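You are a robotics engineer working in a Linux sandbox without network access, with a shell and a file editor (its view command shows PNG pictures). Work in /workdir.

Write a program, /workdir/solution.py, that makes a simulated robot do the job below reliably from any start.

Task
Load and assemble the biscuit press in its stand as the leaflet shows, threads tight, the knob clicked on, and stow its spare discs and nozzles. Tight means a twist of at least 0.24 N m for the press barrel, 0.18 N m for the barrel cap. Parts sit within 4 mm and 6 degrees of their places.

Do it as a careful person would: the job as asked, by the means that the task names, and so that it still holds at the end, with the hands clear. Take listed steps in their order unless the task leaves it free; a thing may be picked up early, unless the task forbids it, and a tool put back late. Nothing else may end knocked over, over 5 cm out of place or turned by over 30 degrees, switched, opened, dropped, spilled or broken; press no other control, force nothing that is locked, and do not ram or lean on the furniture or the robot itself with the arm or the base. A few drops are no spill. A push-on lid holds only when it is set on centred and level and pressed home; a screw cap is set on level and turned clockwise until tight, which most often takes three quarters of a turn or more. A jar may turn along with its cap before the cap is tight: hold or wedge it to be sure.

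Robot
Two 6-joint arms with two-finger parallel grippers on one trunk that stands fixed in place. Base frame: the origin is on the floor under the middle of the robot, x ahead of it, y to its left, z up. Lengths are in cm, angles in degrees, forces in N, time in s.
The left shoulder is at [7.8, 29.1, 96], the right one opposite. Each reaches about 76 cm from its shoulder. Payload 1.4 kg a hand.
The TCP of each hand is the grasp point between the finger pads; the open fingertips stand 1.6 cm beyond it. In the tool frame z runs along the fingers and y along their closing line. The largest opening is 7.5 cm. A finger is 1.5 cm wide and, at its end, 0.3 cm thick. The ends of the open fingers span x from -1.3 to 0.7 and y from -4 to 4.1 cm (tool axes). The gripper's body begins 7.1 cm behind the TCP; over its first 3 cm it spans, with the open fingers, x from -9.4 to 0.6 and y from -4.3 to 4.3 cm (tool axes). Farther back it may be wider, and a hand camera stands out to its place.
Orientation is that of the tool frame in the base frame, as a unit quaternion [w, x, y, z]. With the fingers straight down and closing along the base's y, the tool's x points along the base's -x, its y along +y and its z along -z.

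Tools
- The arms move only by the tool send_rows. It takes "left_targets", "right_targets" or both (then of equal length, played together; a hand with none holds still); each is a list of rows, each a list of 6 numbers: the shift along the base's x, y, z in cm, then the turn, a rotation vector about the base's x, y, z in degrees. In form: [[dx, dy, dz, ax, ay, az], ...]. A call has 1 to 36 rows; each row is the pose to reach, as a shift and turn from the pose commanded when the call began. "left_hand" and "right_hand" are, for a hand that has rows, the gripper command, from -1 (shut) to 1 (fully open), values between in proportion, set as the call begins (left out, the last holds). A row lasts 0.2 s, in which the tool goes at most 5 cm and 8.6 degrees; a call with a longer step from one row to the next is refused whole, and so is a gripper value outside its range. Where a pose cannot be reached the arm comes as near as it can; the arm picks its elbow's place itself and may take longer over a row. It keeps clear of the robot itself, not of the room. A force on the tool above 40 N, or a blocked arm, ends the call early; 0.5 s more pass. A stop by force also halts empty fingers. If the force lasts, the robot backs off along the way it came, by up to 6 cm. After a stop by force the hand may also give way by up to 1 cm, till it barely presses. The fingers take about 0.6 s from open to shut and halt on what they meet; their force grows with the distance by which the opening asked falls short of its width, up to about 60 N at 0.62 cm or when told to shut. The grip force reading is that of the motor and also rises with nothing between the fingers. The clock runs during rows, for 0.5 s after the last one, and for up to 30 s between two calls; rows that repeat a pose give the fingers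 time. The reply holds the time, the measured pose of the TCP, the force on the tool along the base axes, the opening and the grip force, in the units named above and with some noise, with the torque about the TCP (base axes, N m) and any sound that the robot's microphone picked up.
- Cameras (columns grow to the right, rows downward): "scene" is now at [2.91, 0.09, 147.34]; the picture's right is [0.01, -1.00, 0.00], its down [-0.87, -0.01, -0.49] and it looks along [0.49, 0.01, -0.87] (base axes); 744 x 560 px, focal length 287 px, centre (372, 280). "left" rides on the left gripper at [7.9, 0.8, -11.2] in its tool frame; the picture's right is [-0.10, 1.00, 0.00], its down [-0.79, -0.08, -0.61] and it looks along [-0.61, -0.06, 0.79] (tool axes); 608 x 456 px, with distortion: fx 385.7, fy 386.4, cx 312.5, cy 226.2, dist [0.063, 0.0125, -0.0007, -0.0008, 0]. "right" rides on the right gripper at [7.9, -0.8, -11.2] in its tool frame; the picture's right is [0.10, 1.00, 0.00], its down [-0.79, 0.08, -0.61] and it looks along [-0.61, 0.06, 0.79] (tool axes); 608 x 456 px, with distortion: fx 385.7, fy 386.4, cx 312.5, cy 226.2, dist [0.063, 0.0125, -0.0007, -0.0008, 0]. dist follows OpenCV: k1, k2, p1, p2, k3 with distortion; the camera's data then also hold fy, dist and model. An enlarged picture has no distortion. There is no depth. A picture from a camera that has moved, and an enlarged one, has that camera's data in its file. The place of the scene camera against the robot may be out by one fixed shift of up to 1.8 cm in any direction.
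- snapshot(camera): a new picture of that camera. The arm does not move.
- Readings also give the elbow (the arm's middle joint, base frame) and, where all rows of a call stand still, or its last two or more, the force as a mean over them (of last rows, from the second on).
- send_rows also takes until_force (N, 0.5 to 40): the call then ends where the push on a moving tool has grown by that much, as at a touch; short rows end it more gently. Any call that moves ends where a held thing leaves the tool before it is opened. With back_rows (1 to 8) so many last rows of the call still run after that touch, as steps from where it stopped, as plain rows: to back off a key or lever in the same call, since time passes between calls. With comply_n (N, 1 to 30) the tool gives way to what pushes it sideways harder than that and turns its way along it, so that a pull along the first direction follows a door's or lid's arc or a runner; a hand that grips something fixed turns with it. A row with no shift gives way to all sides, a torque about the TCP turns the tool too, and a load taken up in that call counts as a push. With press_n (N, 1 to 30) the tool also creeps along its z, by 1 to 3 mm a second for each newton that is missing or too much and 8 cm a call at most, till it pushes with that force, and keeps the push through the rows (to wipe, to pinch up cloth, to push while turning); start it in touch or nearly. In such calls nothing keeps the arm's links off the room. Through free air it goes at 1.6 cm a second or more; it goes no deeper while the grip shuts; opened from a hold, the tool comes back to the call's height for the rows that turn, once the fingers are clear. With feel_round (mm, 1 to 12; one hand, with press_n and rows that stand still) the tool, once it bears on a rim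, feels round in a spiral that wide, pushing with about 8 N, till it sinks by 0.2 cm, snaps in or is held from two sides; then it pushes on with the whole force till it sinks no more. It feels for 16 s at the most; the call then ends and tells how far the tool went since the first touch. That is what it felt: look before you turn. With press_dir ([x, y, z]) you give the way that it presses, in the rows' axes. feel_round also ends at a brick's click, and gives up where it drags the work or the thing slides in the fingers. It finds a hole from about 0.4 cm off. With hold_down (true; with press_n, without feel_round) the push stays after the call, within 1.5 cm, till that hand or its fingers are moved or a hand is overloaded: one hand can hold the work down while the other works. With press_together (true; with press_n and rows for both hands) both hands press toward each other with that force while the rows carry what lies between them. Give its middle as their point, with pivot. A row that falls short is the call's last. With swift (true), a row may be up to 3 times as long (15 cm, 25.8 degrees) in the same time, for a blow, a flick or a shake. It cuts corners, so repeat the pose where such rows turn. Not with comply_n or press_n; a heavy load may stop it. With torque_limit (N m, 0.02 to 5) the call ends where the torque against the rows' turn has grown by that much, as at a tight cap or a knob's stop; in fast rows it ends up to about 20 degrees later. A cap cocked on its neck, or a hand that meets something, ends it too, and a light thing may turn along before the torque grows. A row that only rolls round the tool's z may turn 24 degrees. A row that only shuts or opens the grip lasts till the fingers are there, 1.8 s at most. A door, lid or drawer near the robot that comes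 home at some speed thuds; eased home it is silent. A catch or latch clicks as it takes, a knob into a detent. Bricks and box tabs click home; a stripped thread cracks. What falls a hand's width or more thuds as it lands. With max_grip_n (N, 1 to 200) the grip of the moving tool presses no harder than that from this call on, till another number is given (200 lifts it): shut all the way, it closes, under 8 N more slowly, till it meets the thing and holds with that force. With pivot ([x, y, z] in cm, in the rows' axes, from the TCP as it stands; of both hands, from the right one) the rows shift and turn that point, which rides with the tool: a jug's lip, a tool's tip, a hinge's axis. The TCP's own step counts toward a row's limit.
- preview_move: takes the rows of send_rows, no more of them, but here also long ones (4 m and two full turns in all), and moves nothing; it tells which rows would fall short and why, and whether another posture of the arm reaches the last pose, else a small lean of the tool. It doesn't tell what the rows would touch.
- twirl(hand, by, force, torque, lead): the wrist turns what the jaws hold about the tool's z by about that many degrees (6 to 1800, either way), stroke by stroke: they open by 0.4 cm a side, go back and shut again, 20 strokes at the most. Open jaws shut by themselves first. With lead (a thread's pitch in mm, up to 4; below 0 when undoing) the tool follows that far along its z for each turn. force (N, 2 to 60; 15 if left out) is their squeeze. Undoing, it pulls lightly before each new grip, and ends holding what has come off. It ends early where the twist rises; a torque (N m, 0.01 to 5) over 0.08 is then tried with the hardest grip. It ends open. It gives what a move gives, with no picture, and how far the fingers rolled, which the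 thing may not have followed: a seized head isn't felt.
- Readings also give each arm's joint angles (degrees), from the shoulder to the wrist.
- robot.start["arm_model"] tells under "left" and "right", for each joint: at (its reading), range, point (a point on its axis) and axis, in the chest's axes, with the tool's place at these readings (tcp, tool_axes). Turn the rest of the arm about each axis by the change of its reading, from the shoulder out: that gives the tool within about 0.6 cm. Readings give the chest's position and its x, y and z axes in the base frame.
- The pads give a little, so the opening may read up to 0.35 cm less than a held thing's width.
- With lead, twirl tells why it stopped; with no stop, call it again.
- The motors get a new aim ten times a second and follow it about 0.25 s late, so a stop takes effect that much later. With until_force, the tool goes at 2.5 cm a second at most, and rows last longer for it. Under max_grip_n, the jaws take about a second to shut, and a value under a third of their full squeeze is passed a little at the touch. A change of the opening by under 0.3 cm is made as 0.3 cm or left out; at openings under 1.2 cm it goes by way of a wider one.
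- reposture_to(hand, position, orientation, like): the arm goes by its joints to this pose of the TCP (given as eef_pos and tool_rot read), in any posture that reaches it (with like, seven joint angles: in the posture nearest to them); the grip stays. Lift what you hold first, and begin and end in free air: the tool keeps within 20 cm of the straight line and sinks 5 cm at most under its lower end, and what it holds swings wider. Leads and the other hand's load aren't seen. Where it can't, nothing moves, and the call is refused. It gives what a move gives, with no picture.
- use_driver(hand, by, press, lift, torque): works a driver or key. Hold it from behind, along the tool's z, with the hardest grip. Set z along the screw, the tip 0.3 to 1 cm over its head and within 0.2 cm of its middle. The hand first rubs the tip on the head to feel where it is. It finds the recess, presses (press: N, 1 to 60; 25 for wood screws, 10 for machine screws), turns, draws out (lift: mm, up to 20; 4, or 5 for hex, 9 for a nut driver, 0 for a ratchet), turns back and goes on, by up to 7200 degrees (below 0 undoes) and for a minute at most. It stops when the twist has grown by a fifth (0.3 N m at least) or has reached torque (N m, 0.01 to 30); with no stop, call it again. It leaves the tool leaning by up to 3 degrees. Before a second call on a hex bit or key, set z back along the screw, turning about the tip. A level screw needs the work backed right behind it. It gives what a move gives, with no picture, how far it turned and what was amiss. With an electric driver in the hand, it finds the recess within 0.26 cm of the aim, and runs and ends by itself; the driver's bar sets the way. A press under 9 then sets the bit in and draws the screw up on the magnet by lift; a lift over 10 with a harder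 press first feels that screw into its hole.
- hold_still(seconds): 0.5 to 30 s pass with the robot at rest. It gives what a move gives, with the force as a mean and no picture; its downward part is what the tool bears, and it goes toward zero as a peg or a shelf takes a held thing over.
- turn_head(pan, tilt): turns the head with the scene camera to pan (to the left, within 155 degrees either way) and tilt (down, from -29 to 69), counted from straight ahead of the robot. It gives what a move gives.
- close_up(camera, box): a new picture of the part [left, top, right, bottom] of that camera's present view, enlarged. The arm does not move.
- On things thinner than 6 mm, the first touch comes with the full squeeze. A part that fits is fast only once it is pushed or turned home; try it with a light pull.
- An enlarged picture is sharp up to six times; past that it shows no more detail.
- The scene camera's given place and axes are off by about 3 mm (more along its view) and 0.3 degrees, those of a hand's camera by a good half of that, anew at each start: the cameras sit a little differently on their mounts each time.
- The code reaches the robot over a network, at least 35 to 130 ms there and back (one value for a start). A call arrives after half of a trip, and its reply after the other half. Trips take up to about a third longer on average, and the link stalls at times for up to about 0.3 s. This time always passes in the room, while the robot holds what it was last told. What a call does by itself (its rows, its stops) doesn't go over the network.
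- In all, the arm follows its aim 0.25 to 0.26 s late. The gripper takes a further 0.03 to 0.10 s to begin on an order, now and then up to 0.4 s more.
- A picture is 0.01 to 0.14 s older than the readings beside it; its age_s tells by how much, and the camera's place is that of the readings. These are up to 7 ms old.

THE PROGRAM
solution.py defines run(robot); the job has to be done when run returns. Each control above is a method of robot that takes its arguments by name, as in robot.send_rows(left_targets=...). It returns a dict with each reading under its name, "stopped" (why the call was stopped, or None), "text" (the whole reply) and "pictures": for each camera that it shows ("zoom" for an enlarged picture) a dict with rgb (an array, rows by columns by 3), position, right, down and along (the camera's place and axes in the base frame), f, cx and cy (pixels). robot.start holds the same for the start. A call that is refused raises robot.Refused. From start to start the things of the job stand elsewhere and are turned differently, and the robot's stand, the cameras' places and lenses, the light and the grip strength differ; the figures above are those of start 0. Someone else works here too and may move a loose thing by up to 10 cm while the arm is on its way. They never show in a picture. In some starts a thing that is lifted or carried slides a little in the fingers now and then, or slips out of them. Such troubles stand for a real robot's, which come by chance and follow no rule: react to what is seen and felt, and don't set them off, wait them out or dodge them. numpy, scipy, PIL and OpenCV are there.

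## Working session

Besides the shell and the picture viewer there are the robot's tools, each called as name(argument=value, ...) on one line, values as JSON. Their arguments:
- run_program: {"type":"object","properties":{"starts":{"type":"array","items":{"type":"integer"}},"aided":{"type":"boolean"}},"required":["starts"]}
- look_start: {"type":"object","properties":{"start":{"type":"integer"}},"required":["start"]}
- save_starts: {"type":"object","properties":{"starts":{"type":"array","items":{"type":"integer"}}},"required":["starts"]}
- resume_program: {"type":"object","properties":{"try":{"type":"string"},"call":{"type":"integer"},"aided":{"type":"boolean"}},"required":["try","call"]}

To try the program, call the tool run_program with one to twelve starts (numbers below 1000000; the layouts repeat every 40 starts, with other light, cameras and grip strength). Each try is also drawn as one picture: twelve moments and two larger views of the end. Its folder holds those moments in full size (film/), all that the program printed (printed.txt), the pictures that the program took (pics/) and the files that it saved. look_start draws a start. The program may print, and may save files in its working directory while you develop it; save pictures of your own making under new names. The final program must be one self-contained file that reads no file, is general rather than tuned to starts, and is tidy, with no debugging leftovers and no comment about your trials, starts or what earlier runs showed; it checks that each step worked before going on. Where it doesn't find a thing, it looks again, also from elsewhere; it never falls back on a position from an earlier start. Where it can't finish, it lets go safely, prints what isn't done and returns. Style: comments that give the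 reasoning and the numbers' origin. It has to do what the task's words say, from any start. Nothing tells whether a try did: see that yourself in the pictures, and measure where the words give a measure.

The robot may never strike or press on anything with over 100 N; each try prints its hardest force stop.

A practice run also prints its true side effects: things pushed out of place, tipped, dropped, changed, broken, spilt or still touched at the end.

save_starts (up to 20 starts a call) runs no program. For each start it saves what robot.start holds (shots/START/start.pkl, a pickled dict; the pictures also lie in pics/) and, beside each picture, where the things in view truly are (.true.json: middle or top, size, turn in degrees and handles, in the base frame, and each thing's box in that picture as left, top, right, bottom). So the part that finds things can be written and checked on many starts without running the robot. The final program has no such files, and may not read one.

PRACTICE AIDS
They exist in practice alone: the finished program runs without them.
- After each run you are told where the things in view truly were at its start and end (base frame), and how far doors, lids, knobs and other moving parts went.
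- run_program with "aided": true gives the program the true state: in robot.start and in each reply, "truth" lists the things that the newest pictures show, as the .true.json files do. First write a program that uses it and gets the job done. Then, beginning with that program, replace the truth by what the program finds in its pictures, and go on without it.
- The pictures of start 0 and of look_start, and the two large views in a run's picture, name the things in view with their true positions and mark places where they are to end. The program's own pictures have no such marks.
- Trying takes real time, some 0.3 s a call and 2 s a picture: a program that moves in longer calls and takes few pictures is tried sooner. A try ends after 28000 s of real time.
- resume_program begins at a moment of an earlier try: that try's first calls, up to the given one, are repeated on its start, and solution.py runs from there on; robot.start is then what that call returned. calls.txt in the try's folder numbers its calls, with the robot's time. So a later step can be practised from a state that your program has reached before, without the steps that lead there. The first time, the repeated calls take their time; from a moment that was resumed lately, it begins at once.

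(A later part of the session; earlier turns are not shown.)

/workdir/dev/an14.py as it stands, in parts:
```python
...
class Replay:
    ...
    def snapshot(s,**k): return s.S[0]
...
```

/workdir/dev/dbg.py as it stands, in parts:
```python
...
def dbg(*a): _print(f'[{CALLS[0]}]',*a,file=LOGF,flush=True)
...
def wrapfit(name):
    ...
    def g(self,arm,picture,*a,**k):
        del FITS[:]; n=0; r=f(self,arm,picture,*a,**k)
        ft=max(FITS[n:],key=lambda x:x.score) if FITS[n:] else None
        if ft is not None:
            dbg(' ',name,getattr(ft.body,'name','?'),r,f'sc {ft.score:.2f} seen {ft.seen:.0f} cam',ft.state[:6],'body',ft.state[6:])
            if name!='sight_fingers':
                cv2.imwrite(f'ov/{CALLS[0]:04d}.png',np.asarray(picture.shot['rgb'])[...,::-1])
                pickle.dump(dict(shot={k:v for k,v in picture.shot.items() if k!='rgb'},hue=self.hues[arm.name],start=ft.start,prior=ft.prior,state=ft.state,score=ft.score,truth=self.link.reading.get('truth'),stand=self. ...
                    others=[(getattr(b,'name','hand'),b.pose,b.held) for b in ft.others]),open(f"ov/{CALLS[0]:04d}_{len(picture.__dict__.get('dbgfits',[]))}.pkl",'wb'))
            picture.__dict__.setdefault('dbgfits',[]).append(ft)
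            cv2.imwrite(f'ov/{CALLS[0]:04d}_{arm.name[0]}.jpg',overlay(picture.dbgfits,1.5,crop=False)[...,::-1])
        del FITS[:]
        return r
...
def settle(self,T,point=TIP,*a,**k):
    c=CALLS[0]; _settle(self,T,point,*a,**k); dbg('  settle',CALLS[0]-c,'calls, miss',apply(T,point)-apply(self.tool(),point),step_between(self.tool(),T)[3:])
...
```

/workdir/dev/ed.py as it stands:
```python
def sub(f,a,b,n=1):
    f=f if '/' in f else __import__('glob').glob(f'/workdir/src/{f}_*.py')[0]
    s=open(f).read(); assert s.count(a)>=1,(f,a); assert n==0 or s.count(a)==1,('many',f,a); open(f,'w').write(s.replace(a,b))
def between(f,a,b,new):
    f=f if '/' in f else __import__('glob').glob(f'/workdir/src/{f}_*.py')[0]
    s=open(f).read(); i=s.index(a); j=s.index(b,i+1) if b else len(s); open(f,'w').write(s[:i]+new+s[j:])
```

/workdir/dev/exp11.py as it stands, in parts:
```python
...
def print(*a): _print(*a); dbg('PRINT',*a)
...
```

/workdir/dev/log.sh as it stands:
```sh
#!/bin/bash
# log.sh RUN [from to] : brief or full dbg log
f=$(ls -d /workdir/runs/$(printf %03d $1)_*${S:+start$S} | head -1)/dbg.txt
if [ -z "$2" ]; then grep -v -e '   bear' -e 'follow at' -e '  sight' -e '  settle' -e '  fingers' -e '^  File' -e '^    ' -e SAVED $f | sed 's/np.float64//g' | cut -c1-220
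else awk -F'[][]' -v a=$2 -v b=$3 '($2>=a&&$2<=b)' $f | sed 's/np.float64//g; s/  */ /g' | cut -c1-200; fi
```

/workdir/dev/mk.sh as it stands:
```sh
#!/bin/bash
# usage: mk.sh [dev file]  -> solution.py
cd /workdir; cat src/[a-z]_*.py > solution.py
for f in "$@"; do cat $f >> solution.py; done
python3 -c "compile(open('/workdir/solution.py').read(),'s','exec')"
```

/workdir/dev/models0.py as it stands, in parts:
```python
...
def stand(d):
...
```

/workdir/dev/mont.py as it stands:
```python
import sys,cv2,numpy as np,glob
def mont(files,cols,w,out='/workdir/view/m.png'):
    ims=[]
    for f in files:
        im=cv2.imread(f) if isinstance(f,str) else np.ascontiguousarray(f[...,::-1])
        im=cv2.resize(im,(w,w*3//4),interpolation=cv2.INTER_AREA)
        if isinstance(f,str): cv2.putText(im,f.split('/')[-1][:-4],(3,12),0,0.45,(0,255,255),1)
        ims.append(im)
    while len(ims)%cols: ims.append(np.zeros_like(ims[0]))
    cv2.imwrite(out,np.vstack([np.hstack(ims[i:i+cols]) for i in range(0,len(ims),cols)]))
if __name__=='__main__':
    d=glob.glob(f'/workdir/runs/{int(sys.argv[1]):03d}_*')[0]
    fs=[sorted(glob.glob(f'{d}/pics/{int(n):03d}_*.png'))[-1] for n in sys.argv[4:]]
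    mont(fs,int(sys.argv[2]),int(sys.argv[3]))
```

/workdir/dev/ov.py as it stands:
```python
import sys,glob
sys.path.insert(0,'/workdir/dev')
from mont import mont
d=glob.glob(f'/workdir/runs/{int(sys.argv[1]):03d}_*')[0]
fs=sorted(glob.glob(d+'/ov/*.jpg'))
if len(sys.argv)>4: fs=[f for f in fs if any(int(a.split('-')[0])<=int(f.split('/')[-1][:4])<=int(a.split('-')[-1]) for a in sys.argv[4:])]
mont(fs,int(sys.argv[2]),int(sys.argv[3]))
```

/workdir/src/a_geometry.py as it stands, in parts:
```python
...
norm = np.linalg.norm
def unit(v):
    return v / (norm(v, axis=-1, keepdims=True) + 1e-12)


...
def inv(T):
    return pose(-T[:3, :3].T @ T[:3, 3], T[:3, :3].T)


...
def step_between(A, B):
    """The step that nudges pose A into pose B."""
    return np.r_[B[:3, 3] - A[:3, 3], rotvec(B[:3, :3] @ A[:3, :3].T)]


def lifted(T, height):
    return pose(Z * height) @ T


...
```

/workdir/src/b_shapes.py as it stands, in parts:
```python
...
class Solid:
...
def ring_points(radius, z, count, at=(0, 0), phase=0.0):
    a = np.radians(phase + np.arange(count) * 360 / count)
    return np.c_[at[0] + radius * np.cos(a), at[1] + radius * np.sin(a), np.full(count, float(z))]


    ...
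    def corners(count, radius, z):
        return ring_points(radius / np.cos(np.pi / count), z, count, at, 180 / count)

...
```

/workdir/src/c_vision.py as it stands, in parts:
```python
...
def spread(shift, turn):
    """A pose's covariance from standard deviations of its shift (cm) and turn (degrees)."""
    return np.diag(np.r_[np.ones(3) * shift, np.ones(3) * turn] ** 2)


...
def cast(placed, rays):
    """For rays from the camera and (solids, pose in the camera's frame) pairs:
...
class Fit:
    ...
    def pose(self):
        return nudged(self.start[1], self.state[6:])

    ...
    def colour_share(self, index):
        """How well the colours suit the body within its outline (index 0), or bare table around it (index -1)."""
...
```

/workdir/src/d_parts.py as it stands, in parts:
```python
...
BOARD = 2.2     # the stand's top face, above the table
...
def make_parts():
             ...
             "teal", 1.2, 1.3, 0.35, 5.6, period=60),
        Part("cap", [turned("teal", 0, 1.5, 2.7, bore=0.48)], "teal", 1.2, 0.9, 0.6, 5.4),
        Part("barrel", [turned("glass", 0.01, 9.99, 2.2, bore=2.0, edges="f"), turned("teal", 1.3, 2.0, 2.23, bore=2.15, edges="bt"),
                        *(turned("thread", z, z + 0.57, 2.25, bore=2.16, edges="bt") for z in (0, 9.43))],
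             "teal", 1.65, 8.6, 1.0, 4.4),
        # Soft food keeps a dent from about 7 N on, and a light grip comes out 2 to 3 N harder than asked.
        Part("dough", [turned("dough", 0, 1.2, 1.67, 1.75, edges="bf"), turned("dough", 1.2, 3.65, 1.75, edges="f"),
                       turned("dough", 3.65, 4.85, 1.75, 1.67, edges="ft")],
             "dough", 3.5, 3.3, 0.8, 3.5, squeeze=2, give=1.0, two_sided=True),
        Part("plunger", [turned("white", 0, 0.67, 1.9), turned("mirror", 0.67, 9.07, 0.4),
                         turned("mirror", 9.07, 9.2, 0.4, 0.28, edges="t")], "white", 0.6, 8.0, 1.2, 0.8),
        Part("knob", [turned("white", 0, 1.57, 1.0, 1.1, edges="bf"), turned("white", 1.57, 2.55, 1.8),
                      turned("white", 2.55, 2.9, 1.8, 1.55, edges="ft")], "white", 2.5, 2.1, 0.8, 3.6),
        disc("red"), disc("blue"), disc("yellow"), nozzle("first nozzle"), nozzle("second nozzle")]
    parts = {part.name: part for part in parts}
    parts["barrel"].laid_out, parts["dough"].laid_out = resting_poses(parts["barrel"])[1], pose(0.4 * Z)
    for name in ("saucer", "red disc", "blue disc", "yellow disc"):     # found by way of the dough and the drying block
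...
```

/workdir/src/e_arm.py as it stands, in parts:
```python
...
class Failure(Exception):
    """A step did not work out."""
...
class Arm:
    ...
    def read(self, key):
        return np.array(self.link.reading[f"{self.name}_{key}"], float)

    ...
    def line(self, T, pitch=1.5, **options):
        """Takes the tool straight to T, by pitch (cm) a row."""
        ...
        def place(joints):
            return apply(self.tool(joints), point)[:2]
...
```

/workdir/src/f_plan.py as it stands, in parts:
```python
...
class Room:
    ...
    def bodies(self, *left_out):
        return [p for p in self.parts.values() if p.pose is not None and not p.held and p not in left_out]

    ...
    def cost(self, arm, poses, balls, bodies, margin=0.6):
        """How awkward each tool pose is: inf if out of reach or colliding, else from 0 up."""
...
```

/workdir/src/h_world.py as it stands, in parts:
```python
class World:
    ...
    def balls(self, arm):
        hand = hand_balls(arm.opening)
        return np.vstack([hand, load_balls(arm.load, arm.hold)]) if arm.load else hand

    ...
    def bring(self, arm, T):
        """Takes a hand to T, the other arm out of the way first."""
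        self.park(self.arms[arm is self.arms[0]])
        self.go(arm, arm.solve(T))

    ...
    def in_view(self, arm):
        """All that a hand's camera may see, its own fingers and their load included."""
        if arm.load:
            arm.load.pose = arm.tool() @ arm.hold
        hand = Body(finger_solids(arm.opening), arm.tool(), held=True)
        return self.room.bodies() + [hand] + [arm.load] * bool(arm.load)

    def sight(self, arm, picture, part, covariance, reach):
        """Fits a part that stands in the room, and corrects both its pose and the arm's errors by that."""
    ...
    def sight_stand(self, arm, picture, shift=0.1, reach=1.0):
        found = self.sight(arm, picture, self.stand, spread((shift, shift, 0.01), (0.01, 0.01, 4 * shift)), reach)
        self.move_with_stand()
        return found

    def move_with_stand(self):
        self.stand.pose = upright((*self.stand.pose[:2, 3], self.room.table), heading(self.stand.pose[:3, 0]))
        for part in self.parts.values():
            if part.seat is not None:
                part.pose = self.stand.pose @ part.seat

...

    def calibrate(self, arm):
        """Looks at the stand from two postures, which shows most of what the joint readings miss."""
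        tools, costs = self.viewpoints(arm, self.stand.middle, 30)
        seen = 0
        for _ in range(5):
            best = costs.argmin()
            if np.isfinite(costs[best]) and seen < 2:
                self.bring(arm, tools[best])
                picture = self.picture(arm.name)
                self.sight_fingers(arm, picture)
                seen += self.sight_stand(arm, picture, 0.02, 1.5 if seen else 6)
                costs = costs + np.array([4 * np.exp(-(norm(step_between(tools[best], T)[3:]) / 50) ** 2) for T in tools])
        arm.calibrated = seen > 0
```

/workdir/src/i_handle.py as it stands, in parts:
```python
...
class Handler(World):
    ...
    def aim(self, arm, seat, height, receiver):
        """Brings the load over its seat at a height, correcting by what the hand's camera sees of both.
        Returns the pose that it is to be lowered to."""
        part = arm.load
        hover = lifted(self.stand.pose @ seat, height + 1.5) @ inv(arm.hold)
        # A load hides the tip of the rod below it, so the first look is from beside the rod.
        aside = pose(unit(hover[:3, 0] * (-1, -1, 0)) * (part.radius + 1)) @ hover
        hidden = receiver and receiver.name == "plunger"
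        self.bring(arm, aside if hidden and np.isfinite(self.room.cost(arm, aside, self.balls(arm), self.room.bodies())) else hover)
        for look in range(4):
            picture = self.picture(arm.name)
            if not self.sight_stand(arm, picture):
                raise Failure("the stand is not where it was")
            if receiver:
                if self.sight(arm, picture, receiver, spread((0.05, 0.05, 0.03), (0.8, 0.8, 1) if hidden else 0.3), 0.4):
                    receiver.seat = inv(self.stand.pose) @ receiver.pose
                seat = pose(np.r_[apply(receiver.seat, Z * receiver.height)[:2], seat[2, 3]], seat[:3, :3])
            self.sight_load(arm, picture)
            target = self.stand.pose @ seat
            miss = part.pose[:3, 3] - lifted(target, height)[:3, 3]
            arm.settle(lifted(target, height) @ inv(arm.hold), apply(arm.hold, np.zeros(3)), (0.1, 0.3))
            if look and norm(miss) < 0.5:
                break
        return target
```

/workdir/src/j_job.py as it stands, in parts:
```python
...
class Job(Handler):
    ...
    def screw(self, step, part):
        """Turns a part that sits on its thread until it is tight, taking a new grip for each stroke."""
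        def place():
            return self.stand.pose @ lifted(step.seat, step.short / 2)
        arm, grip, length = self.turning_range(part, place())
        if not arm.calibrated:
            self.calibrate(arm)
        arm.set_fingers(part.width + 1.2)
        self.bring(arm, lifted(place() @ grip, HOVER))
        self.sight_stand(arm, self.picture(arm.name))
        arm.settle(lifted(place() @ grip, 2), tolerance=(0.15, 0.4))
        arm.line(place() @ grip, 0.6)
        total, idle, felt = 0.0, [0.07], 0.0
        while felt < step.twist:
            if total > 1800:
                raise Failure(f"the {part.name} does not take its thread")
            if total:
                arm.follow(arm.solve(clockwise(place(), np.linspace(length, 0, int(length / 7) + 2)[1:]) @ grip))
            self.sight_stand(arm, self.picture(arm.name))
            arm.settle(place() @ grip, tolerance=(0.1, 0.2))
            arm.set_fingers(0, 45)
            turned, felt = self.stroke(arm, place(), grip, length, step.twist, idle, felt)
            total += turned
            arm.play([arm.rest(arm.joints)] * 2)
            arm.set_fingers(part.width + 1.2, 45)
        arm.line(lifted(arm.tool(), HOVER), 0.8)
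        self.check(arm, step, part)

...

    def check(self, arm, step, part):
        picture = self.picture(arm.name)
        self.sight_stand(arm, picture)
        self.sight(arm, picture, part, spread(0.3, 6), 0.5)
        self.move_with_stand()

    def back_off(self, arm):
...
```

resume_program(try="031_start1", call=347, aided=true)

```text
start 1: the program ran to its end; ended at 959 s after 204 calls; force stops 0; side effects: none; picture: runs/033_start1/film.png
truly, at the start (base frame, cm): press stand middle [49.5, -2.2, 74.9], turned -102.0 degrees; six-sided end ring middle [32.3, 18.6, 73.8], turned -115.0 degrees; pattern disc middle [39.7, -21.3, 75.4], turned -76.0 degrees; pattern disc middle [43.5, -27.8, 76.4], turned -76.0 degrees; pattern disc middle [39.2, -28.9, 76.4], turned -76.0 degrees; chilled dough roll middle [32.7, 5.4, 75.9], turned 81.0 degrees; plunger middle [48.5, 17.3, 77.6], turned 163.0 degrees; piping nozzle middle [33.2, -9.8, 74.9], turned 10.0 degrees; piping nozzle middle [39.3, -8.5, 74.9], turned 8.0 degrees; press barrel middle [55.5, 27.6, 75.3], turned 158.0 degrees; barrel cap middle [41.2, 34.7, 73.7], turned 164.0 degrees; plunger knob middle [33.1, 28.0, 74.4], turned 79.0 degrees; saucer middle [32.7, 5.4, 73.6], turned 81.0 degrees; drying block middle [40.6, -25.0, 74.4], turned -76.0 degrees; leaflet middle [67.9, -1.0, 86.3], turned -90.0 degrees; pineapple biscuit middle [32.3, 48.6, 74.5], turned -70.0 degrees
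truly, at the end (base frame, cm): press stand middle [49.2, -2.0, 74.9], turned -105.0 degrees; six-sided end ring middle [50.7, 3.6, 76.0], turned -168.0 degrees; pattern disc middle [50.7, 3.5, 75.8], turned -109.0 degrees; pattern disc middle [43.5, -27.8, 76.4], turned -76.0 degrees; pattern disc middle [39.2, -28.9, 76.4], turned -76.0 degrees; chilled dough roll middle [50.6, 3.7, 78.5], turned -48.0 degrees; plunger middle [51.5, 16.8, 77.6], turned 162.0 degrees; piping nozzle middle [33.2, -9.8, 74.9], turned 10.0 degrees; piping nozzle middle [39.3, -8.5, 74.9], turned 8.0 degrees; press barrel middle [50.7, 3.6, 81.0], turned 54.0 degrees; barrel cap middle [41.2, 34.7, 73.7], turned 164.0 degrees; plunger knob middle [33.1, 28.0, 74.4], turned 79.0 degrees; pineapple biscuit middle [32.3, 48.6, 74.5], turned -70.0 degrees; pineapple biscuit middle [32.3, 54.5, 74.5], turned -110.0 degrees; pineapple biscuit middle [38.2, 48.6, 74.5], turned 170.0 degrees; pineapple biscuit middle [32.3, 60.4, 74.5], turned -150.0 degrees
plunger: the stand is not where it was
plunger: the stand is not where it was
plunger: the stand is not where it was
plunger: the stand is not where it was
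plunger: the stand is not where it was
Stopped because the plunger could not be put in place. Not done: plunger, cap, knob, blue disc, yellow disc, first nozzle, second nozzle.
```

```bash
cd /workdir; dev/log.sh 33 347 425 | grep -v "follow at"; python3 dev/ov.py 33 4 450 356-425
```

```text
[348] fingers 5.5 -> 5.65 0.0
[350] sight dough True sc 0.69 seen 17 cam [-0.03 -0.01 -0.09 0.16 -0.15 -0. ] body [-0.1 -0.38 0. -0.14 0.13 -0.24]
[353] settle 3 calls, miss [ 0.05 -0.06 -0.16] [ 0.02 -0.4 -0.08]
[355] sight dough True sc 0.71 seen 16 cam [-0.04 0.01 -0.05 0.02 -0.13 -0. ] body [ 0.03 -0.05 0.01 -0.02 0.12 -0.24]
[357] settle 2 calls, miss [-0.08 0.05 0.04] [0. 0.02 0.14]
[358] fingers 0 -> 2.84 6.0
[359] take ('left', (1.5), 'tilt', (23.0)) 0.5s
[361] sight stand True sc 0.43 seen 94 cam [ 0.1 0.17 0. 0.07 -0.32 0.37] body [-0.06 -0.06 -0. 0. 0. -0.45]
[361] sight barrel True sc 0.31 seen 17 cam [ 0.08 -0.01 -0.01 -0. 0.06 -0.03] body [-0.02 0. 0. -0.01 -0.09 -0. ]
[361] sight_load dough True sc 0.51 seen 13 cam [ 0. 0. 0. 0. -0. -0.] body [-0.15 0. -0.15 -0.09 -0.36 -0.27]
[366] settle 5 calls, miss [-0.03 -0.06 0.22] [-0.46 0.22 0.26]
[367] sight stand True sc 0.80 seen 85 cam [ 0.08 -0.07 -0.04 0.07 0.09 0.54] body [-0.05 0.06 0. -0. -0. -1.07]
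[367] sight barrel True sc 0.38 seen 17 cam [ 0.03 -0.02 -0. 0.03 0.02 -0.01] body [-0.01 0. 0. -0.05 -0.05 -0. ]
[367] sight_load dough True sc 0.54 seen 13 cam [-0. 0. 0. 0. 0. 0.] body [ 0.02 -0. -0.06 -0.3 -0.15 -0.13]
[368] settle 1 calls, miss [-0.06 -0.01 -0.03] [ 0.24 0.21 -0.14]
[375] lower -0.2177120835341526 0.0s
[376] fingers 4.3 -> 4.36 0.0
[378] sight stand True sc 0.76 seen 92 cam [ 0.03 -0.02 0.04 0.19 -0.07 0.11] body [-0.05 -0.05 -0. -0. -0. -0.21]
[378] sight dough False sc 0.20 seen 15 cam [ 0. -0. -0. -0.01 -0.01 -0. ] body [-0.12 0.09 0.17 -0.36 -0.59 -0.08]
[378] DONE dough t=682 h roll[50.6, 3.7, 78.5]y-48t0
[378] SAVED dough
[379] fingers 2.8 -> 2.84 0.1
[381] sight plunger True sc 0.68 seen 44 cam [ 0.02 0.02 0.11 -0.09 0.03 -0. ] body [-0.38 0.02 -0.01 0.12 -0.05 0.12]
[383] sight plunger True sc 0.81 seen 21 cam [-0. 0.02 0.19 -0.07 0.14 0. ] body [ 0.13 -0.05 -0.01 0.06 -0.1 -0.35]
[384] settle 1 calls, miss [ 0.01 -0.04 0.14] [-0.1 -0.29 0.24]
[386] sight plunger True sc 0.72 seen 40 cam [ 0.03 -0.01 0.02 0.06 0.1 0. ] body [-0.03 -0. -0. -0.07 -0.11 0.35]
[387] settle 1 calls, miss [ 0.04 -0.08 0.02] [ 0.13 -0.14 -0.02]
[388] fingers 0 -> 0.68 30.4
[389] take ('left', (1.9), 'tilt', (30.0)) 0.4s
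[391] sight stand False sc 0.00 seen 0 cam [0. 0. 0. 0. 0. 0.] body [0. 0. 0. 0. 0. 0.]
[391] PRINT plunger: the stand is not where it was
[395] sight_load plunger True sc 0.69 seen 32 cam [ 0. -0. -0. 0. 0. 0.] body [-0.15 0.07 0.16 0.59 1.03 0. ]
[398] settle 3 calls, miss [0.06 0.1 0.1 ] [ 0.11 -0.65 0.19]
[402] lower 0.374499771304329 0.0s
[403] fingers 2.2800000000000002 -> 2.3 0.0
[411] look_round {'stand': [50, -1, 76], 'drying': [42, -24, 75], 'saucer': [33, 6, 74], 'cap': [42, 35, 75], 'plunge': [50, 18, 78], 'knob': [34, 29, 75], 'blue d': [40, -28, 77], 'yellow': [44, -27,
[411] find None 0.9s
[412] fingers 2.8 -> 2.81 0.1
[414] sight plunger True sc 0.69 seen 44 cam [-0. -0.02 0.07 0.07 -0.08 0. ] body [-0.48 0.17 -0. -0.07 0.05 -0.68]
[416] sight plunger True sc 0.79 seen 19 cam [ 0.04 0.02 0.25 -0.12 0. -0. ] body [-0.01 -0.03 -0.01 0.1 -0.02 0.22]
[418] settle 2 calls, miss [-0.01 -0.1 0.11] [ 0.25 -0.39 0.02]
[420] sight plunger True sc 0.67 seen 40 cam [-0.01 0.04 -0.09 -0.07 0.22 -0. ] body [ 0.19 -0.12 0.01 0.11 -0.16 1.87]
[423] settle 3 calls, miss [ 0.04 -0.01 0.09] [ 0.15 -0.32 -0.22]
[424] fingers 0 -> 0.68 40.6
[425] take ('left', (1.9), 'tilt', (30.0)) 0.4s
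```

View /workdir/view/m.png

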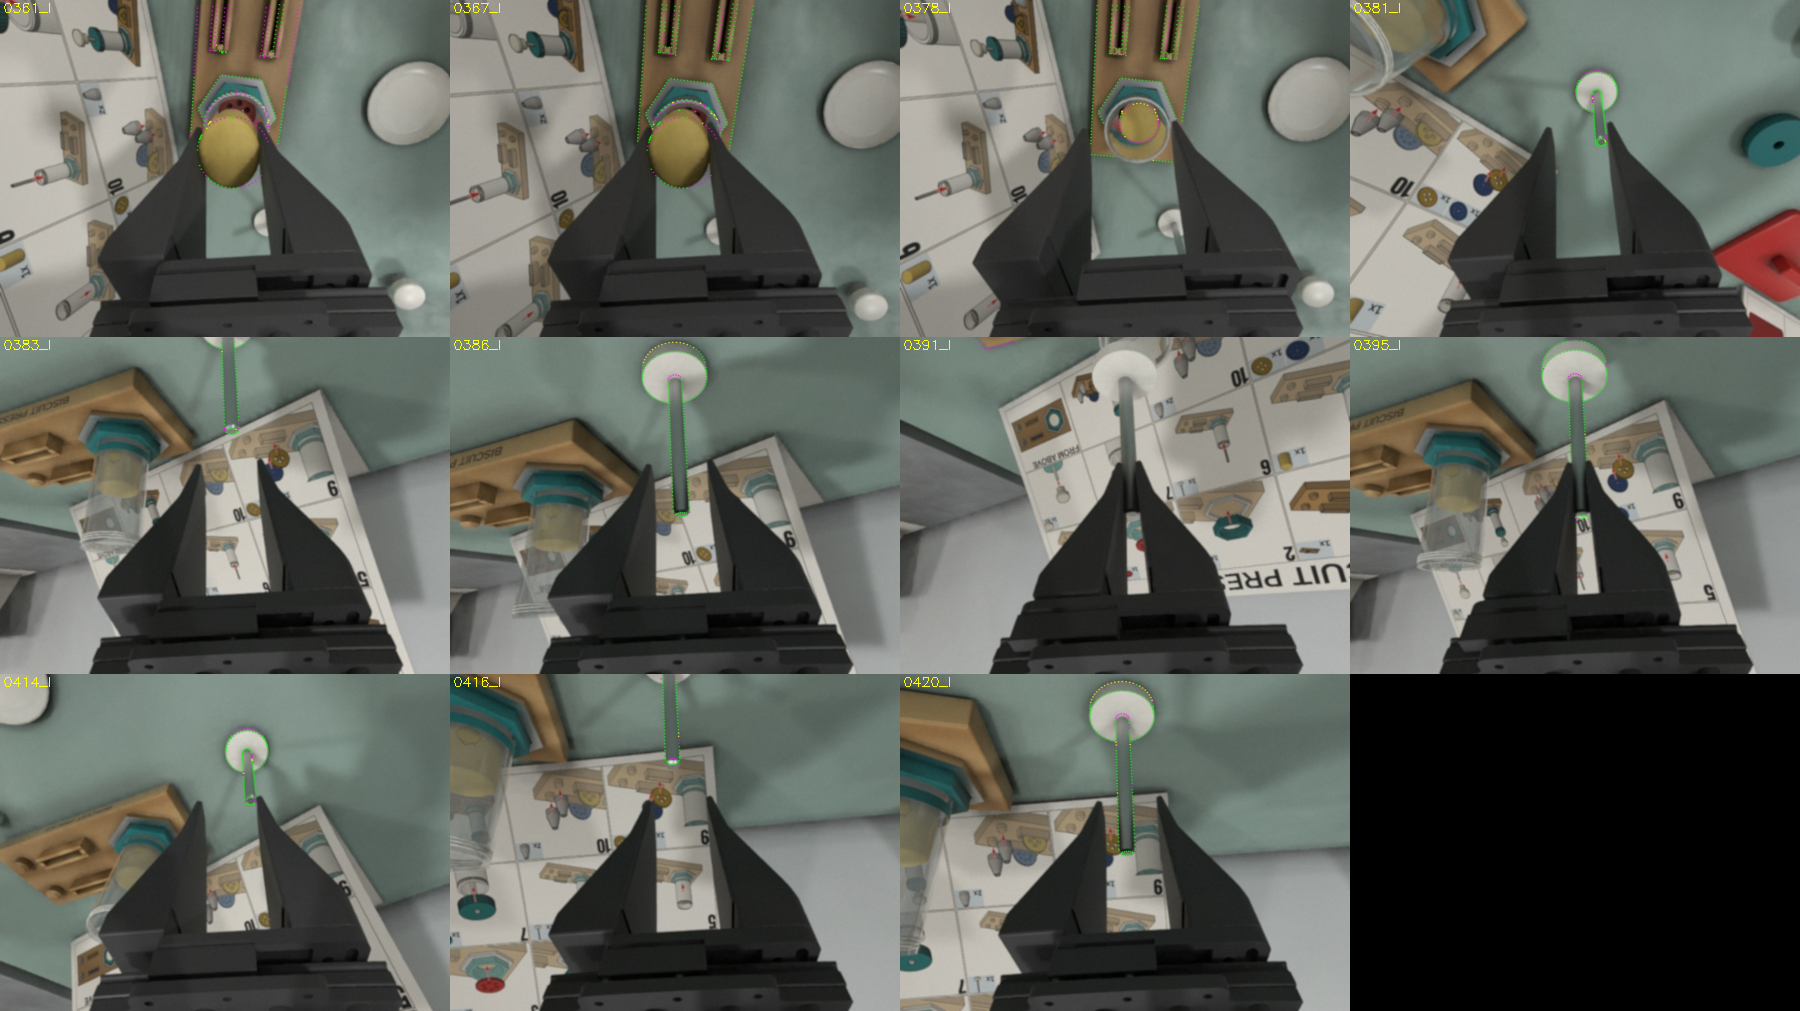

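```bash
cd /workdir; cat > solution.py <<'EOF'
def run(robot):
    still=[[0]*6]
    def f(o,n=3,**k):
        r=robot.send_rows(left_targets=still*n,left_hand=2*o/7.5-1,**k); print(o,k,'->',r['left_opening'],r['left_finger_force'],r['stopped'])
    for o in (4.0,3.7,3.35,3.0): f(o,max_grip_n=2)
    f(3.0,10)
    for o in (4.0,3.2,4.0,3.1,4.0,3.0): f(o,5)
    r=robot.send_rows(left_targets=[[0,0,0.5*k,0,0,0] for k in range(1,9)]); print(r['left_opening'],r['left_finger_force'],r['stopped'])
    for _ in range(3):
        r=robot.send_rows(left_targets=[[0,0,2*k,0,0,0] for k in (1,2,3,2,1,0)]+still*25); print(r['left_opening'],r['left_finger_force'],r['stopped'],r['left_eef_pos'],[t['centre'] for t in r['truth'] if 'dough' in t['name']])
EOF
```

```text
(no output)
```

resume_program(try="033_start1", call=357, aided=true)

```text
start 1: the program ran to its end; ended at 683 s after 15 calls; force stops 0; side effects: press dough broken; picture: runs/034_start1/film.png
truly, at the start (base frame, cm): press stand middle [49.5, -2.2, 74.9], turned -102.0 degrees; six-sided end ring middle [32.3, 18.6, 73.8], turned -115.0 degrees; pattern disc middle [39.7, -21.3, 75.4], turned -76.0 degrees; pattern disc middle [43.5, -27.8, 76.4], turned -76.0 degrees; pattern disc middle [39.2, -28.9, 76.4], turned -76.0 degrees; chilled dough roll middle [32.7, 5.4, 75.9], turned 81.0 degrees; plunger middle [48.5, 17.3, 77.6], turned 163.0 degrees; piping nozzle middle [33.2, -9.8, 74.9], turned 10.0 degrees; piping nozzle middle [39.3, -8.5, 74.9], turned 8.0 degrees; press barrel middle [55.5, 27.6, 75.3], turned 158.0 degrees; barrel cap middle [41.2, 34.7, 73.7], turned 164.0 degrees; plunger knob middle [33.1, 28.0, 74.4], turned 79.0 degrees; saucer middle [32.7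, 5.4, 73.6], turned 81.0 degrees; drying block middle [40.6, -25.0, 74.4], turned -76.0 degrees; leaflet middle [67.9, -1.0, 86.3], turned -90.0 degrees; pineapple biscuit middle [32.3, 48.6, 74.5], turned -70.0 degrees
truly, at the end (base frame, cm): press stand middle [49.2, -2.0, 74.9], turned -105.0 degrees; six-sided end ring middle [50.7, 3.6, 76.0], turned -168.0 degrees; pattern disc middle [50.7, 3.5, 75.8], turned -109.0 degrees; pattern disc middle [43.5, -27.8, 76.4], turned -76.0 degrees; pattern disc middle [39.2, -28.9, 76.4], turned -76.0 degrees; plunger middle [48.5, 17.3, 77.6], turned 163.0 degrees; piping nozzle middle [33.2, -9.8, 74.9], turned 10.0 degrees; press barrel middle [50.7, 3.6, 81.0], turned 54.0 degrees; saucer middle [32.7, 5.4, 73.6], turned 81.0 degrees; drying block middle [40.6, -25.0, 74.4], turned -76.0 degrees; leaflet middle [67.9, -1.0, 86.3], turned -90.0 degrees
4.0 {'max_grip_n': 2} -> 3.85 0.0 None
3.7 {'max_grip_n': 2} -> 3.74 0.0 None
3.35 {'max_grip_n': 2} -> 3.35 0.5 stopped in row 3 (left hand): the held thing left the tool; the commanded pose is now the measured one
3.0 {'max_grip_n': 2} -> 3.06 2.9 None
3.0 {} -> 3.06 2.9 None
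4.0 {} -> 4.07 0.1 None
3.2 {} -> 3.2 0.0 stopped in row 4 (left hand): the held thing left the tool; the commanded pose is now the measured one
4.0 {} -> 4.0 0.1 None
3.1 {} -> 3.02 0.9 None
4.0 {} -> 4.03 0.1 None
3.0 {} -> 2.77 3.9 stopped in row 4 (left hand): the held thing left the tool; the commanded pose is now the measured one
2.99 0.0 None
2.99 0.0 None [32.93, 4.91, 82.51] [[32.4, 5.9, 75.9]]
2.99 0.0 None [32.85, 4.87, 82.39] [[32.4, 5.9, 75.9]]
2.99 0.0 None [33.02, 4.84, 82.34] [[32.4, 5.9, 75.9]]
```

```bash
cd /workdir; cat > solution.py <<'EOF'
def run(robot):
    still=[[0]*6]
    def f(o,n=3,**k):
        r=robot.send_rows(left_targets=still*n,left_hand=2*o/7.5-1,**k); print(o,k,'->',r['left_opening'],r['left_finger_force'],r['stopped'],r['t'])
    f(0,1,max_grip_n=1)
    f(0,1); f(0,1); f(0,5)
    r=robot.send_rows(left_targets=[[0,0,0.8*k,0,0,0] for k in range(1,6)]); print(r['left_opening'],r['left_finger_force'],r['stopped'])
    for _ in range(3):
        r=robot.send_rows(left_targets=[[0,0,4*k,0,0,0] for k in (1,2,3,2,1,0)]+still*25); print(r['left_opening'],r['left_finger_force'],r['stopped'],r['left_eef_pos'],[t['centre'] for t in r['truth'] if 'dough' in t['name']])
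EOF
```

```text
(no output)
```

resume_program(try="033_start1", call=357, aided=true)

```text
start 1: the program ran to its end; ended at 670 s after 8 calls; force stops 0; side effects: none; picture: runs/035_start1/film.png
truly, at the start (base frame, cm): press stand middle [49.5, -2.2, 74.9], turned -102.0 degrees; six-sided end ring middle [32.3, 18.6, 73.8], turned -115.0 degrees; pattern disc middle [39.7, -21.3, 75.4], turned -76.0 degrees; pattern disc middle [43.5, -27.8, 76.4], turned -76.0 degrees; pattern disc middle [39.2, -28.9, 76.4], turned -76.0 degrees; chilled dough roll middle [32.7, 5.4, 75.9], turned 81.0 degrees; plunger middle [48.5, 17.3, 77.6], turned 163.0 degrees; piping nozzle middle [33.2, -9.8, 74.9], turned 10.0 degrees; piping nozzle middle [39.3, -8.5, 74.9], turned 8.0 degrees; press barrel middle [55.5, 27.6, 75.3], turned 158.0 degrees; barrel cap middle [41.2, 34.7, 73.7], turned 164.0 degrees; plunger knob middle [33.1, 28.0, 74.4], turned 79.0 degrees; saucer middle [32.7, 5.4, 73.6], turned 81.0 degrees; drying block middle [40.6, -25.0, 74.4], turned -76.0 degrees; leaflet middle [67.9, -1.0, 86.3], turned -90.0 degrees; pineapple biscuit middle [32.3, 48.6, 74.5], turned -70.0 degrees
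truly, at the end (base frame, cm): press stand middle [49.2, -2.0, 74.9], turned -105.0 degrees; six-sided end ring middle [50.7, 3.6, 76.0], turned -168.0 degrees; pattern disc middle [50.7, 3.5, 75.8], turned -109.0 degrees; pattern disc middle [43.5, -27.8, 76.4], turned -76.0 degrees; pattern disc middle [39.2, -28.9, 76.4], turned -76.0 degrees; chilled dough roll middle [32.6, 5.8, 75.9], turned 74.0 degrees; plunger middle [48.5, 17.3, 77.6], turned 163.0 degrees; piping nozzle middle [33.2, -9.8, 74.9], turned 10.0 degrees; press barrel middle [50.7, 3.6, 81.0], turned 54.0 degrees; saucer middle [32.7, 5.4, 73.6], turned 81.0 degrees; drying block middle [40.6, -25.0, 74.4], turned -76.0 degrees; leaflet middle [67.9, -1.0, 86.3], turned -90.0 degrees
0 {'max_grip_n': 1} -> 3.28 1.1 None 643.8
0 {} -> 3.28 1.1 None 644.6
0 {} -> 3.28 1.1 None 645.3
0 {} -> 3.28 1.4 None 646.9
1.66 0.1 stopped in row 5 (left hand): the held thing left the tool; the commanded pose is now the measured one
0.0 24.5 None [32.69, 5.37, 81.38] [[32.6, 5.8, 75.9]]
0.0 25.0 None [32.67, 5.3, 81.31] [[32.6, 5.8, 75.9]]
0.0 25.1 None [32.61, 5.35, 81.41] [[32.6, 5.8, 75.9]]
```

```bash
cd /workdir; sed -i 's/    f(0,1); f(0,1); f(0,5)/    f(0,3,max_grip_n=2); f(0,3,max_grip_n=3); f(0,3,max_grip_n=3.5); f(0,5)/' solution.py
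```

```text
(no output)
```

resume_program(try="033_start1", call=357, aided=true)

```text
start 1: the program ran to its end; ended at 672 s after 9 calls; force stops 0; side effects: none; picture: runs/036_start1/film.png
truly, at the start (base frame, cm): press stand middle [49.5, -2.2, 74.9], turned -102.0 degrees; six-sided end ring middle [32.3, 18.6, 73.8], turned -115.0 degrees; pattern disc middle [39.7, -21.3, 75.4], turned -76.0 degrees; pattern disc middle [43.5, -27.8, 76.4], turned -76.0 degrees; pattern disc middle [39.2, -28.9, 76.4], turned -76.0 degrees; chilled dough roll middle [32.7, 5.4, 75.9], turned 81.0 degrees; plunger middle [48.5, 17.3, 77.6], turned 163.0 degrees; piping nozzle middle [33.2, -9.8, 74.9], turned 10.0 degrees; piping nozzle middle [39.3, -8.5, 74.9], turned 8.0 degrees; press barrel middle [55.5, 27.6, 75.3], turned 158.0 degrees; barrel cap middle [41.2, 34.7, 73.7], turned 164.0 degrees; plunger knob middle [33.1, 28.0, 74.4], turned 79.0 degrees; saucer middle [32.7, 5.4, 73.6], turned 81.0 degrees; drying block middle [40.6, -25.0, 74.4], turned -76.0 degrees; leaflet middle [67.9, -1.0, 86.3], turned -90.0 degrees; pineapple biscuit middle [32.3, 48.6, 74.5], turned -70.0 degrees
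truly, at the end (base frame, cm): press stand middle [49.2, -2.0, 74.9], turned -105.0 degrees; six-sided end ring middle [50.7, 3.6, 76.0], turned -168.0 degrees; pattern disc middle [50.7, 3.5, 75.8], turned -109.0 degrees; pattern disc middle [43.5, -27.8, 76.4], turned -76.0 degrees; pattern disc middle [39.2, -28.9, 76.4], turned -76.0 degrees; chilled dough roll middle [32.4, 5.9, 75.9], turned 74.0 degrees; plunger middle [48.5, 17.3, 77.6], turned 163.0 degrees; piping nozzle middle [33.2, -9.8, 74.9], turned 10.0 degrees; press barrel middle [50.7, 3.6, 81.0], turned 54.0 degrees; saucer middle [32.7, 5.4, 73.6], turned 81.0 degrees; drying block middle [40.6, -25.0, 74.4], turned -76.0 degrees; leaflet middle [67.9, -1.0, 86.3], turned -90.0 degrees
0 {'max_grip_n': 1} -> 3.28 1.1 None 643.8
0 {'max_grip_n': 2} -> 3.06 2.4 None 645.6
0 {'max_grip_n': 3} -> 3.06 2.5 None 646.7
0 {'max_grip_n': 3.5} -> 3.06 2.8 None 647.9
0 {} -> 3.06 2.5 None 649.4
1.58 0.1 stopped in row 5 (left hand): the held thing left the tool; the commanded pose is now the measured one
0.0 37.7 None [32.75, 5.2, 81.33] [[32.4, 5.9, 75.9]]
0.0 37.8 None [32.69, 5.25, 81.41] [[32.4, 5.9, 75.9]]
0.0 37.5 None [32.7, 5.42, 81.53] [[32.4, 5.9, 75.9]]
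```

```bash
cd /workdir; cat > solution.py <<'EOF'
def run(robot):
    still=[[0]*6]
    def f(o,n=3,**k):
        r=robot.send_rows(left_targets=still*n,left_hand=2*o/7.5-1,**k); print(o,k,'->',r['left_opening'],r['left_finger_force'],r['stopped'],r['t'])
    f(0,1,max_grip_n=1)
    f(0,3,max_grip_n=4); f(0,3,max_grip_n=5); f(0,3)
    r=robot.send_rows(left_targets=[[0,0,0.8*k,0,0,0] for k in range(1,6)]+still*0); print(r['left_opening'],r['left_finger_force'],r['stopped'])
    for _ in range(5):
        r=robot.send_rows(left_targets=[[0,0,4*k,0,0,0] for k in (1,2,3,2,1,0)]+still*25); r=robot.snapshot(camera='left'); print(r['left_opening'],r['left_finger_force'],r['stopped'],r['left_eef_pos'],[t['centre'] for t in r['truth'] if 'dough' in t['name']])
EOF
```

```text
(no output)
```

resume_program(try="033_start1", call=357, aided=true)

```text
start 1: the program crashed; ended at 658 s after 7 calls; force stops 0; side effects: none; picture: runs/037_start1/film.png
truly, at the start (base frame, cm): press stand middle [49.5, -2.2, 74.9], turned -102.0 degrees; six-sided end ring middle [32.3, 18.6, 73.8], turned -115.0 degrees; pattern disc middle [39.7, -21.3, 75.4], turned -76.0 degrees; pattern disc middle [43.5, -27.8, 76.4], turned -76.0 degrees; pattern disc middle [39.2, -28.9, 76.4], turned -76.0 degrees; chilled dough roll middle [32.7, 5.4, 75.9], turned 81.0 degrees; plunger middle [48.5, 17.3, 77.6], turned 163.0 degrees; piping nozzle middle [33.2, -9.8, 74.9], turned 10.0 degrees; piping nozzle middle [39.3, -8.5, 74.9], turned 8.0 degrees; press barrel middle [55.5, 27.6, 75.3], turned 158.0 degrees; barrel cap middle [41.2, 34.7, 73.7], turned 164.0 degrees; plunger knob middle [33.1, 28.0, 74.4], turned 79.0 degrees; saucer middle [32.7, 5.4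, 73.6], turned 81.0 degrees; drying block middle [40.6, -25.0, 74.4], turned -76.0 degrees; leaflet middle [67.9, -1.0, 86.3], turned -90.0 degrees; pineapple biscuit middle [32.3, 48.6, 74.5], turned -70.0 degrees
truly, at the end (base frame, cm): press stand middle [49.2, -2.0, 74.9], turned -105.0 degrees; six-sided end ring middle [50.7, 3.6, 76.0], turned -168.0 degrees; pattern disc middle [50.7, 3.5, 75.8], turned -109.0 degrees; pattern disc middle [43.5, -27.8, 76.4], turned -76.0 degrees; pattern disc middle [39.2, -28.9, 76.4], turned -76.0 degrees; chilled dough roll middle [32.5, 5.7, 75.9], turned 74.0 degrees; plunger middle [48.5, 17.3, 77.6], turned 163.0 degrees; piping nozzle middle [33.2, -9.8, 74.9], turned 10.0 degrees; piping nozzle middle [39.3, -8.5, 74.9], turned 8.0 degrees; press barrel middle [50.7, 3.6, 81.0], turned 54.0 degrees; saucer middle [32.7, 5.4, 73.6], turned 81.0 degrees; drying block middle [40.6, -25.0, 74.4], turned -76.0 degrees; leaflet middle [67.9, -1.0, 86.3], turned -90.0 degrees
0 {'max_grip_n': 1} -> 3.28 1.1 None 643.8
0 {'max_grip_n': 4} -> 3.06 2.5 None 645.6
0 {'max_grip_n': 5} -> 3.06 2.6 None 646.7
0 {} -> 3.06 2.9 None 647.9
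0.04 0.1 stopped in row 5 (left hand): the held thing left the tool; the commanded pose is now the measured one
Traceback (most recent call last):
  File "solution.py", line 9, in run
    r=robot.send_rows(left_targets=[[0,0,4*k,0,0,0] for k in (1,2,3,2,1,0)]+still*25); r=robot.snapshot(camera='left'); print(r['left_opening'],r['left_finger_force'],r['stopped'],r['left_eef_pos'],[t['centre'] for t in r['truth'] if 'dough' in t['name']])
                                                                                                                              ~^^^^^^^^^^^^^^^^
KeyError: 'left_opening'
```

```bash
cd /workdir; cat > solution.py <<'EOF'
def run(robot):
    still=[[0]*6]
    def show(r):
        s=robot.snapshot(camera='left'); print(r['left_opening'],r['left_finger_force'],r['stopped'],r['t'],r['left_eef_pos'],[(t['centre'],t['tilt']) for t in s['truth'] if 'dough' in t['name']])
    def f(o,n=3,**k):
        show(robot.send_rows(left_targets=still*n,left_hand=2*o/7.5-1,**k))
    f(0,1,max_grip_n=1)
    f(0,3,max_grip_n=4)
    for dz in (1,0.6,0.6,0,0,0.6,0,0,0):
        show(robot.send_rows(left_targets=[[0,0,dz,0,0,0]]*3))
EOF
```

```text
(no output)
```

resume_program(try="033_start1", call=357, aided=true)

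```text
start 1: the program ran to its end; ended at 657 s after 22 calls; force stops 0; side effects: press dough is still touched; picture: runs/038_start1/film.png
truly, at the start (base frame, cm): press stand middle [49.5, -2.2, 74.9], turned -102.0 degrees; six-sided end ring middle [32.3, 18.6, 73.8], turned -115.0 degrees; pattern disc middle [39.7, -21.3, 75.4], turned -76.0 degrees; pattern disc middle [43.5, -27.8, 76.4], turned -76.0 degrees; pattern disc middle [39.2, -28.9, 76.4], turned -76.0 degrees; chilled dough roll middle [32.7, 5.4, 75.9], turned 81.0 degrees; plunger middle [48.5, 17.3, 77.6], turned 163.0 degrees; piping nozzle middle [33.2, -9.8, 74.9], turned 10.0 degrees; piping nozzle middle [39.3, -8.5, 74.9], turned 8.0 degrees; press barrel middle [55.5, 27.6, 75.3], turned 158.0 degrees; barrel cap middle [41.2, 34.7, 73.7], turned 164.0 degrees; plunger knob middle [33.1, 28.0, 74.4], turned 79.0 degrees; saucer middle [32.7, 5.4, 73.6], turned 81.0 degrees; drying block middle [40.6, -25.0, 74.4], turned -76.0 degrees; leaflet middle [67.9, -1.0, 86.3], turned -90.0 degrees; pineapple biscuit middle [32.3, 48.6, 74.5], turned -70.0 degrees
truly, at the end (base frame, cm): press stand middle [49.2, -2.0, 74.9], turned -105.0 degrees; six-sided end ring middle [50.7, 3.6, 76.0], turned -168.0 degrees; pattern disc middle [50.7, 3.5, 75.8], turned -109.0 degrees; pattern disc middle [43.5, -27.8, 76.4], turned -76.0 degrees; pattern disc middle [39.2, -28.9, 76.4], turned -76.0 degrees; chilled dough roll middle [32.5, 5.8, 76.4], turned 74.0 degrees; plunger middle [48.5, 17.3, 77.6], turned 163.0 degrees; piping nozzle middle [33.2, -9.8, 74.9], turned 10.0 degrees; press barrel middle [50.7, 3.6, 81.0], turned 54.0 degrees; barrel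 cap middle [41.2, 34.7, 73.7], turned 164.0 degrees; saucer middle [32.7, 5.4, 73.6], turned 81.0 degrees; drying block middle [40.6, -25.0, 74.4], turned -76.0 degrees; leaflet middle [67.9, -1.0, 86.3], turned -90.0 degrees
3.28 1.1 None 643.8 [32.88, 5.02, 77.62] [([32.8, 5.3, 75.9], 0)]
3.06 2.1 None 645.6 [32.88, 5.02, 77.62] [([32.8, 5.3, 75.9], 0)]
3.06 2.6 None 646.8 [32.77, 5.21, 77.67] [([32.7, 5.5, 75.9], 0)]
3.02 2.2 None 648.0 [32.66, 5.35, 78.15] [([32.6, 5.6, 75.9], 0)]
2.63 10.6 None 649.9 [32.68, 5.46, 78.8] [([32.6, 5.7, 75.9], 0)]
2.59 8.2 None 651.1 [32.68, 5.45, 78.81] [([32.6, 5.7, 75.9], 0)]
2.59 8.2 None 652.3 [32.69, 5.44, 78.82] [([32.6, 5.7, 75.9], 0)]
2.59 8.3 None 653.5 [32.55, 5.59, 79.23] [([32.5, 5.9, 76.3], 1)]
2.59 8.0 None 654.8 [32.56, 5.58, 79.25] [([32.5, 5.9, 76.4], 1)]
2.59 7.9 None 656.0 [32.57, 5.56, 79.26] [([32.5, 5.8, 76.4], 1)]
2.59 8.0 None 657.2 [32.57, 5.55, 79.28] [([32.5, 5.8, 76.4], 1)]
```

```bash
cd /workdir
cat > /tmp/e1.py <<'EOF'
exec(open('/workdir/dev/ed.py').read())
sub('d','squeeze=2, give=1.0','squeeze=3, give=1.0')
sub('h','''    def calibrate(self, arm):''','''    def look_out(self, arm, tool, seat, part=None):
        """A pose near tool from which the hand's camera sees the stand around a seat, and the top of a part in it."""
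        marks = [apply(self.stand.pose, ring_points(3.4, BOARD + 0.7, 12, seat[:2, 3]))]
        if part:
            marks.append(apply(part.pose, part.corners[part.corners[:, 2] > part.height - 0.05][::2]))
        riders = [(b.solids, inv(arm.tool() @ arm.mount) @ b.pose) for b in self.in_view(arm) if b.held]
        back = unit(tool[:3, 0] * (1, 1, 0))
        shifts = np.array([a * back + b * np.cross(Z, back) for a in (0, -2, -4, 3, 6, 9, 12, 16) for b in (0, -3.5, 3.5)])
        tools = pose(shifts) @ tool
        costs = 0.02 * norm(shifts, axis=1) + 0.02 * self.room.cost(arm, tools, self.balls(arm), self.room.bodies())
        for k in np.flatnonzero(np.isfinite(costs)):
            view = inv(tools[k] @ arm.mount)
            placed = riders + [(b.solids, view @ b.pose) for b in self.room.bodies() if b.name != "barrel"]
            for points in (apply(view, mark) for mark in marks):
                framed = (np.abs(points[:, :2]) < points[:, 2:] * (0.72, 0.52)).all(1)
                costs[k] -= min((framed & (cast(placed, unit(points))[0] > norm(points, axis=1) - 0.4)).mean(), 0.45)
        return tools[costs.argmin()]

    def calibrate(self, arm):''')
between('i','        hover = lifted(self.stand.pose @ seat, height + 1.5)','            if receiver:','''        self.bring(arm, self.look_out(arm, lifted(self.stand.pose @ seat, height + 1.5) @ inv(arm.hold), seat, receiver))
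        for look in range(4):
            picture = self.picture(arm.name)
            if not self.sight_stand(arm, picture) and not look:
                raise Failure("the stand is not where it was")
''')
sub('i','(0.8, 0.8, 1) if hidden else 0.3','(0.8, 0.8, 1) if receiver.name == "plunger" else 0.3')
sub('i','''            arm.settle(lifted(target, height) @ inv(arm.hold), apply''','''            if norm(miss[:2]) > 1.5:
                arm.line(lifted(target, height + 1) @ inv(arm.hold))
            arm.settle(lifted(target, height) @ inv(arm.hold), apply''')
sub('h','''    def move_with_stand(self):''','''    def sight_work(self, arm, part):
        """Takes a look at the stand or, where that is out of view, at a part that sits in it."""
        picture = self.picture(arm.name)
        if not self.sight_stand(arm, picture):
            before = part.pose
            self.sight(arm, picture, part, spread((0.1, 0.1, 0.3), 0.3), 0.6)
            self.stand.pose = pose((part.pose - before)[:3, 3]) @ self.stand.pose
            self.move_with_stand()

    def move_with_stand(self):''')
sub('j','''        self.sight_stand(arm, self.picture(arm.name))
        arm.settle(lifted(place() @ grip, 2)''','''        self.sight_work(arm, part)
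        arm.settle(lifted(place() @ grip, 2)''')
sub('j','''            self.sight_stand(arm, self.picture(arm.name))
            arm.settle(place() @ grip''','''            self.sight_work(arm, part)
            arm.settle(place() @ grip''')
sub('j','''        self.sight_stand(arm, self.picture(arm.name))
        arm.settle(tools(1)[k]''','''        self.sight_work(arm, knob)
        arm.settle(tools(1)[k]''')
sub('j','''    def check(self, arm, step, part):
        picture = self.picture(arm.name)
''','''    def check(self, arm, step, part):
        tool = self.look_out(arm, arm.tool(), step.seat, part)
        if norm(step_between(arm.tool(), tool)) > 1:
            self.bring(arm, tool)
        picture = self.picture(arm.name)
''')
sub('/workdir/dev/dbg.py',"seen {ft.seen:.0f} cam'","col {ft.colour_share(0):.2f} seen {ft.seen:.0f} cam'")
EOF
python3 /tmp/e1.py; dev/mk.sh dev/dbg.py dev/exp11.py; ls runs/033_start1/*.pkl; echo '033_*/state_378.pkl' > dev/resume.txt
```

```text
runs/033_start1/state_378.pkl
```

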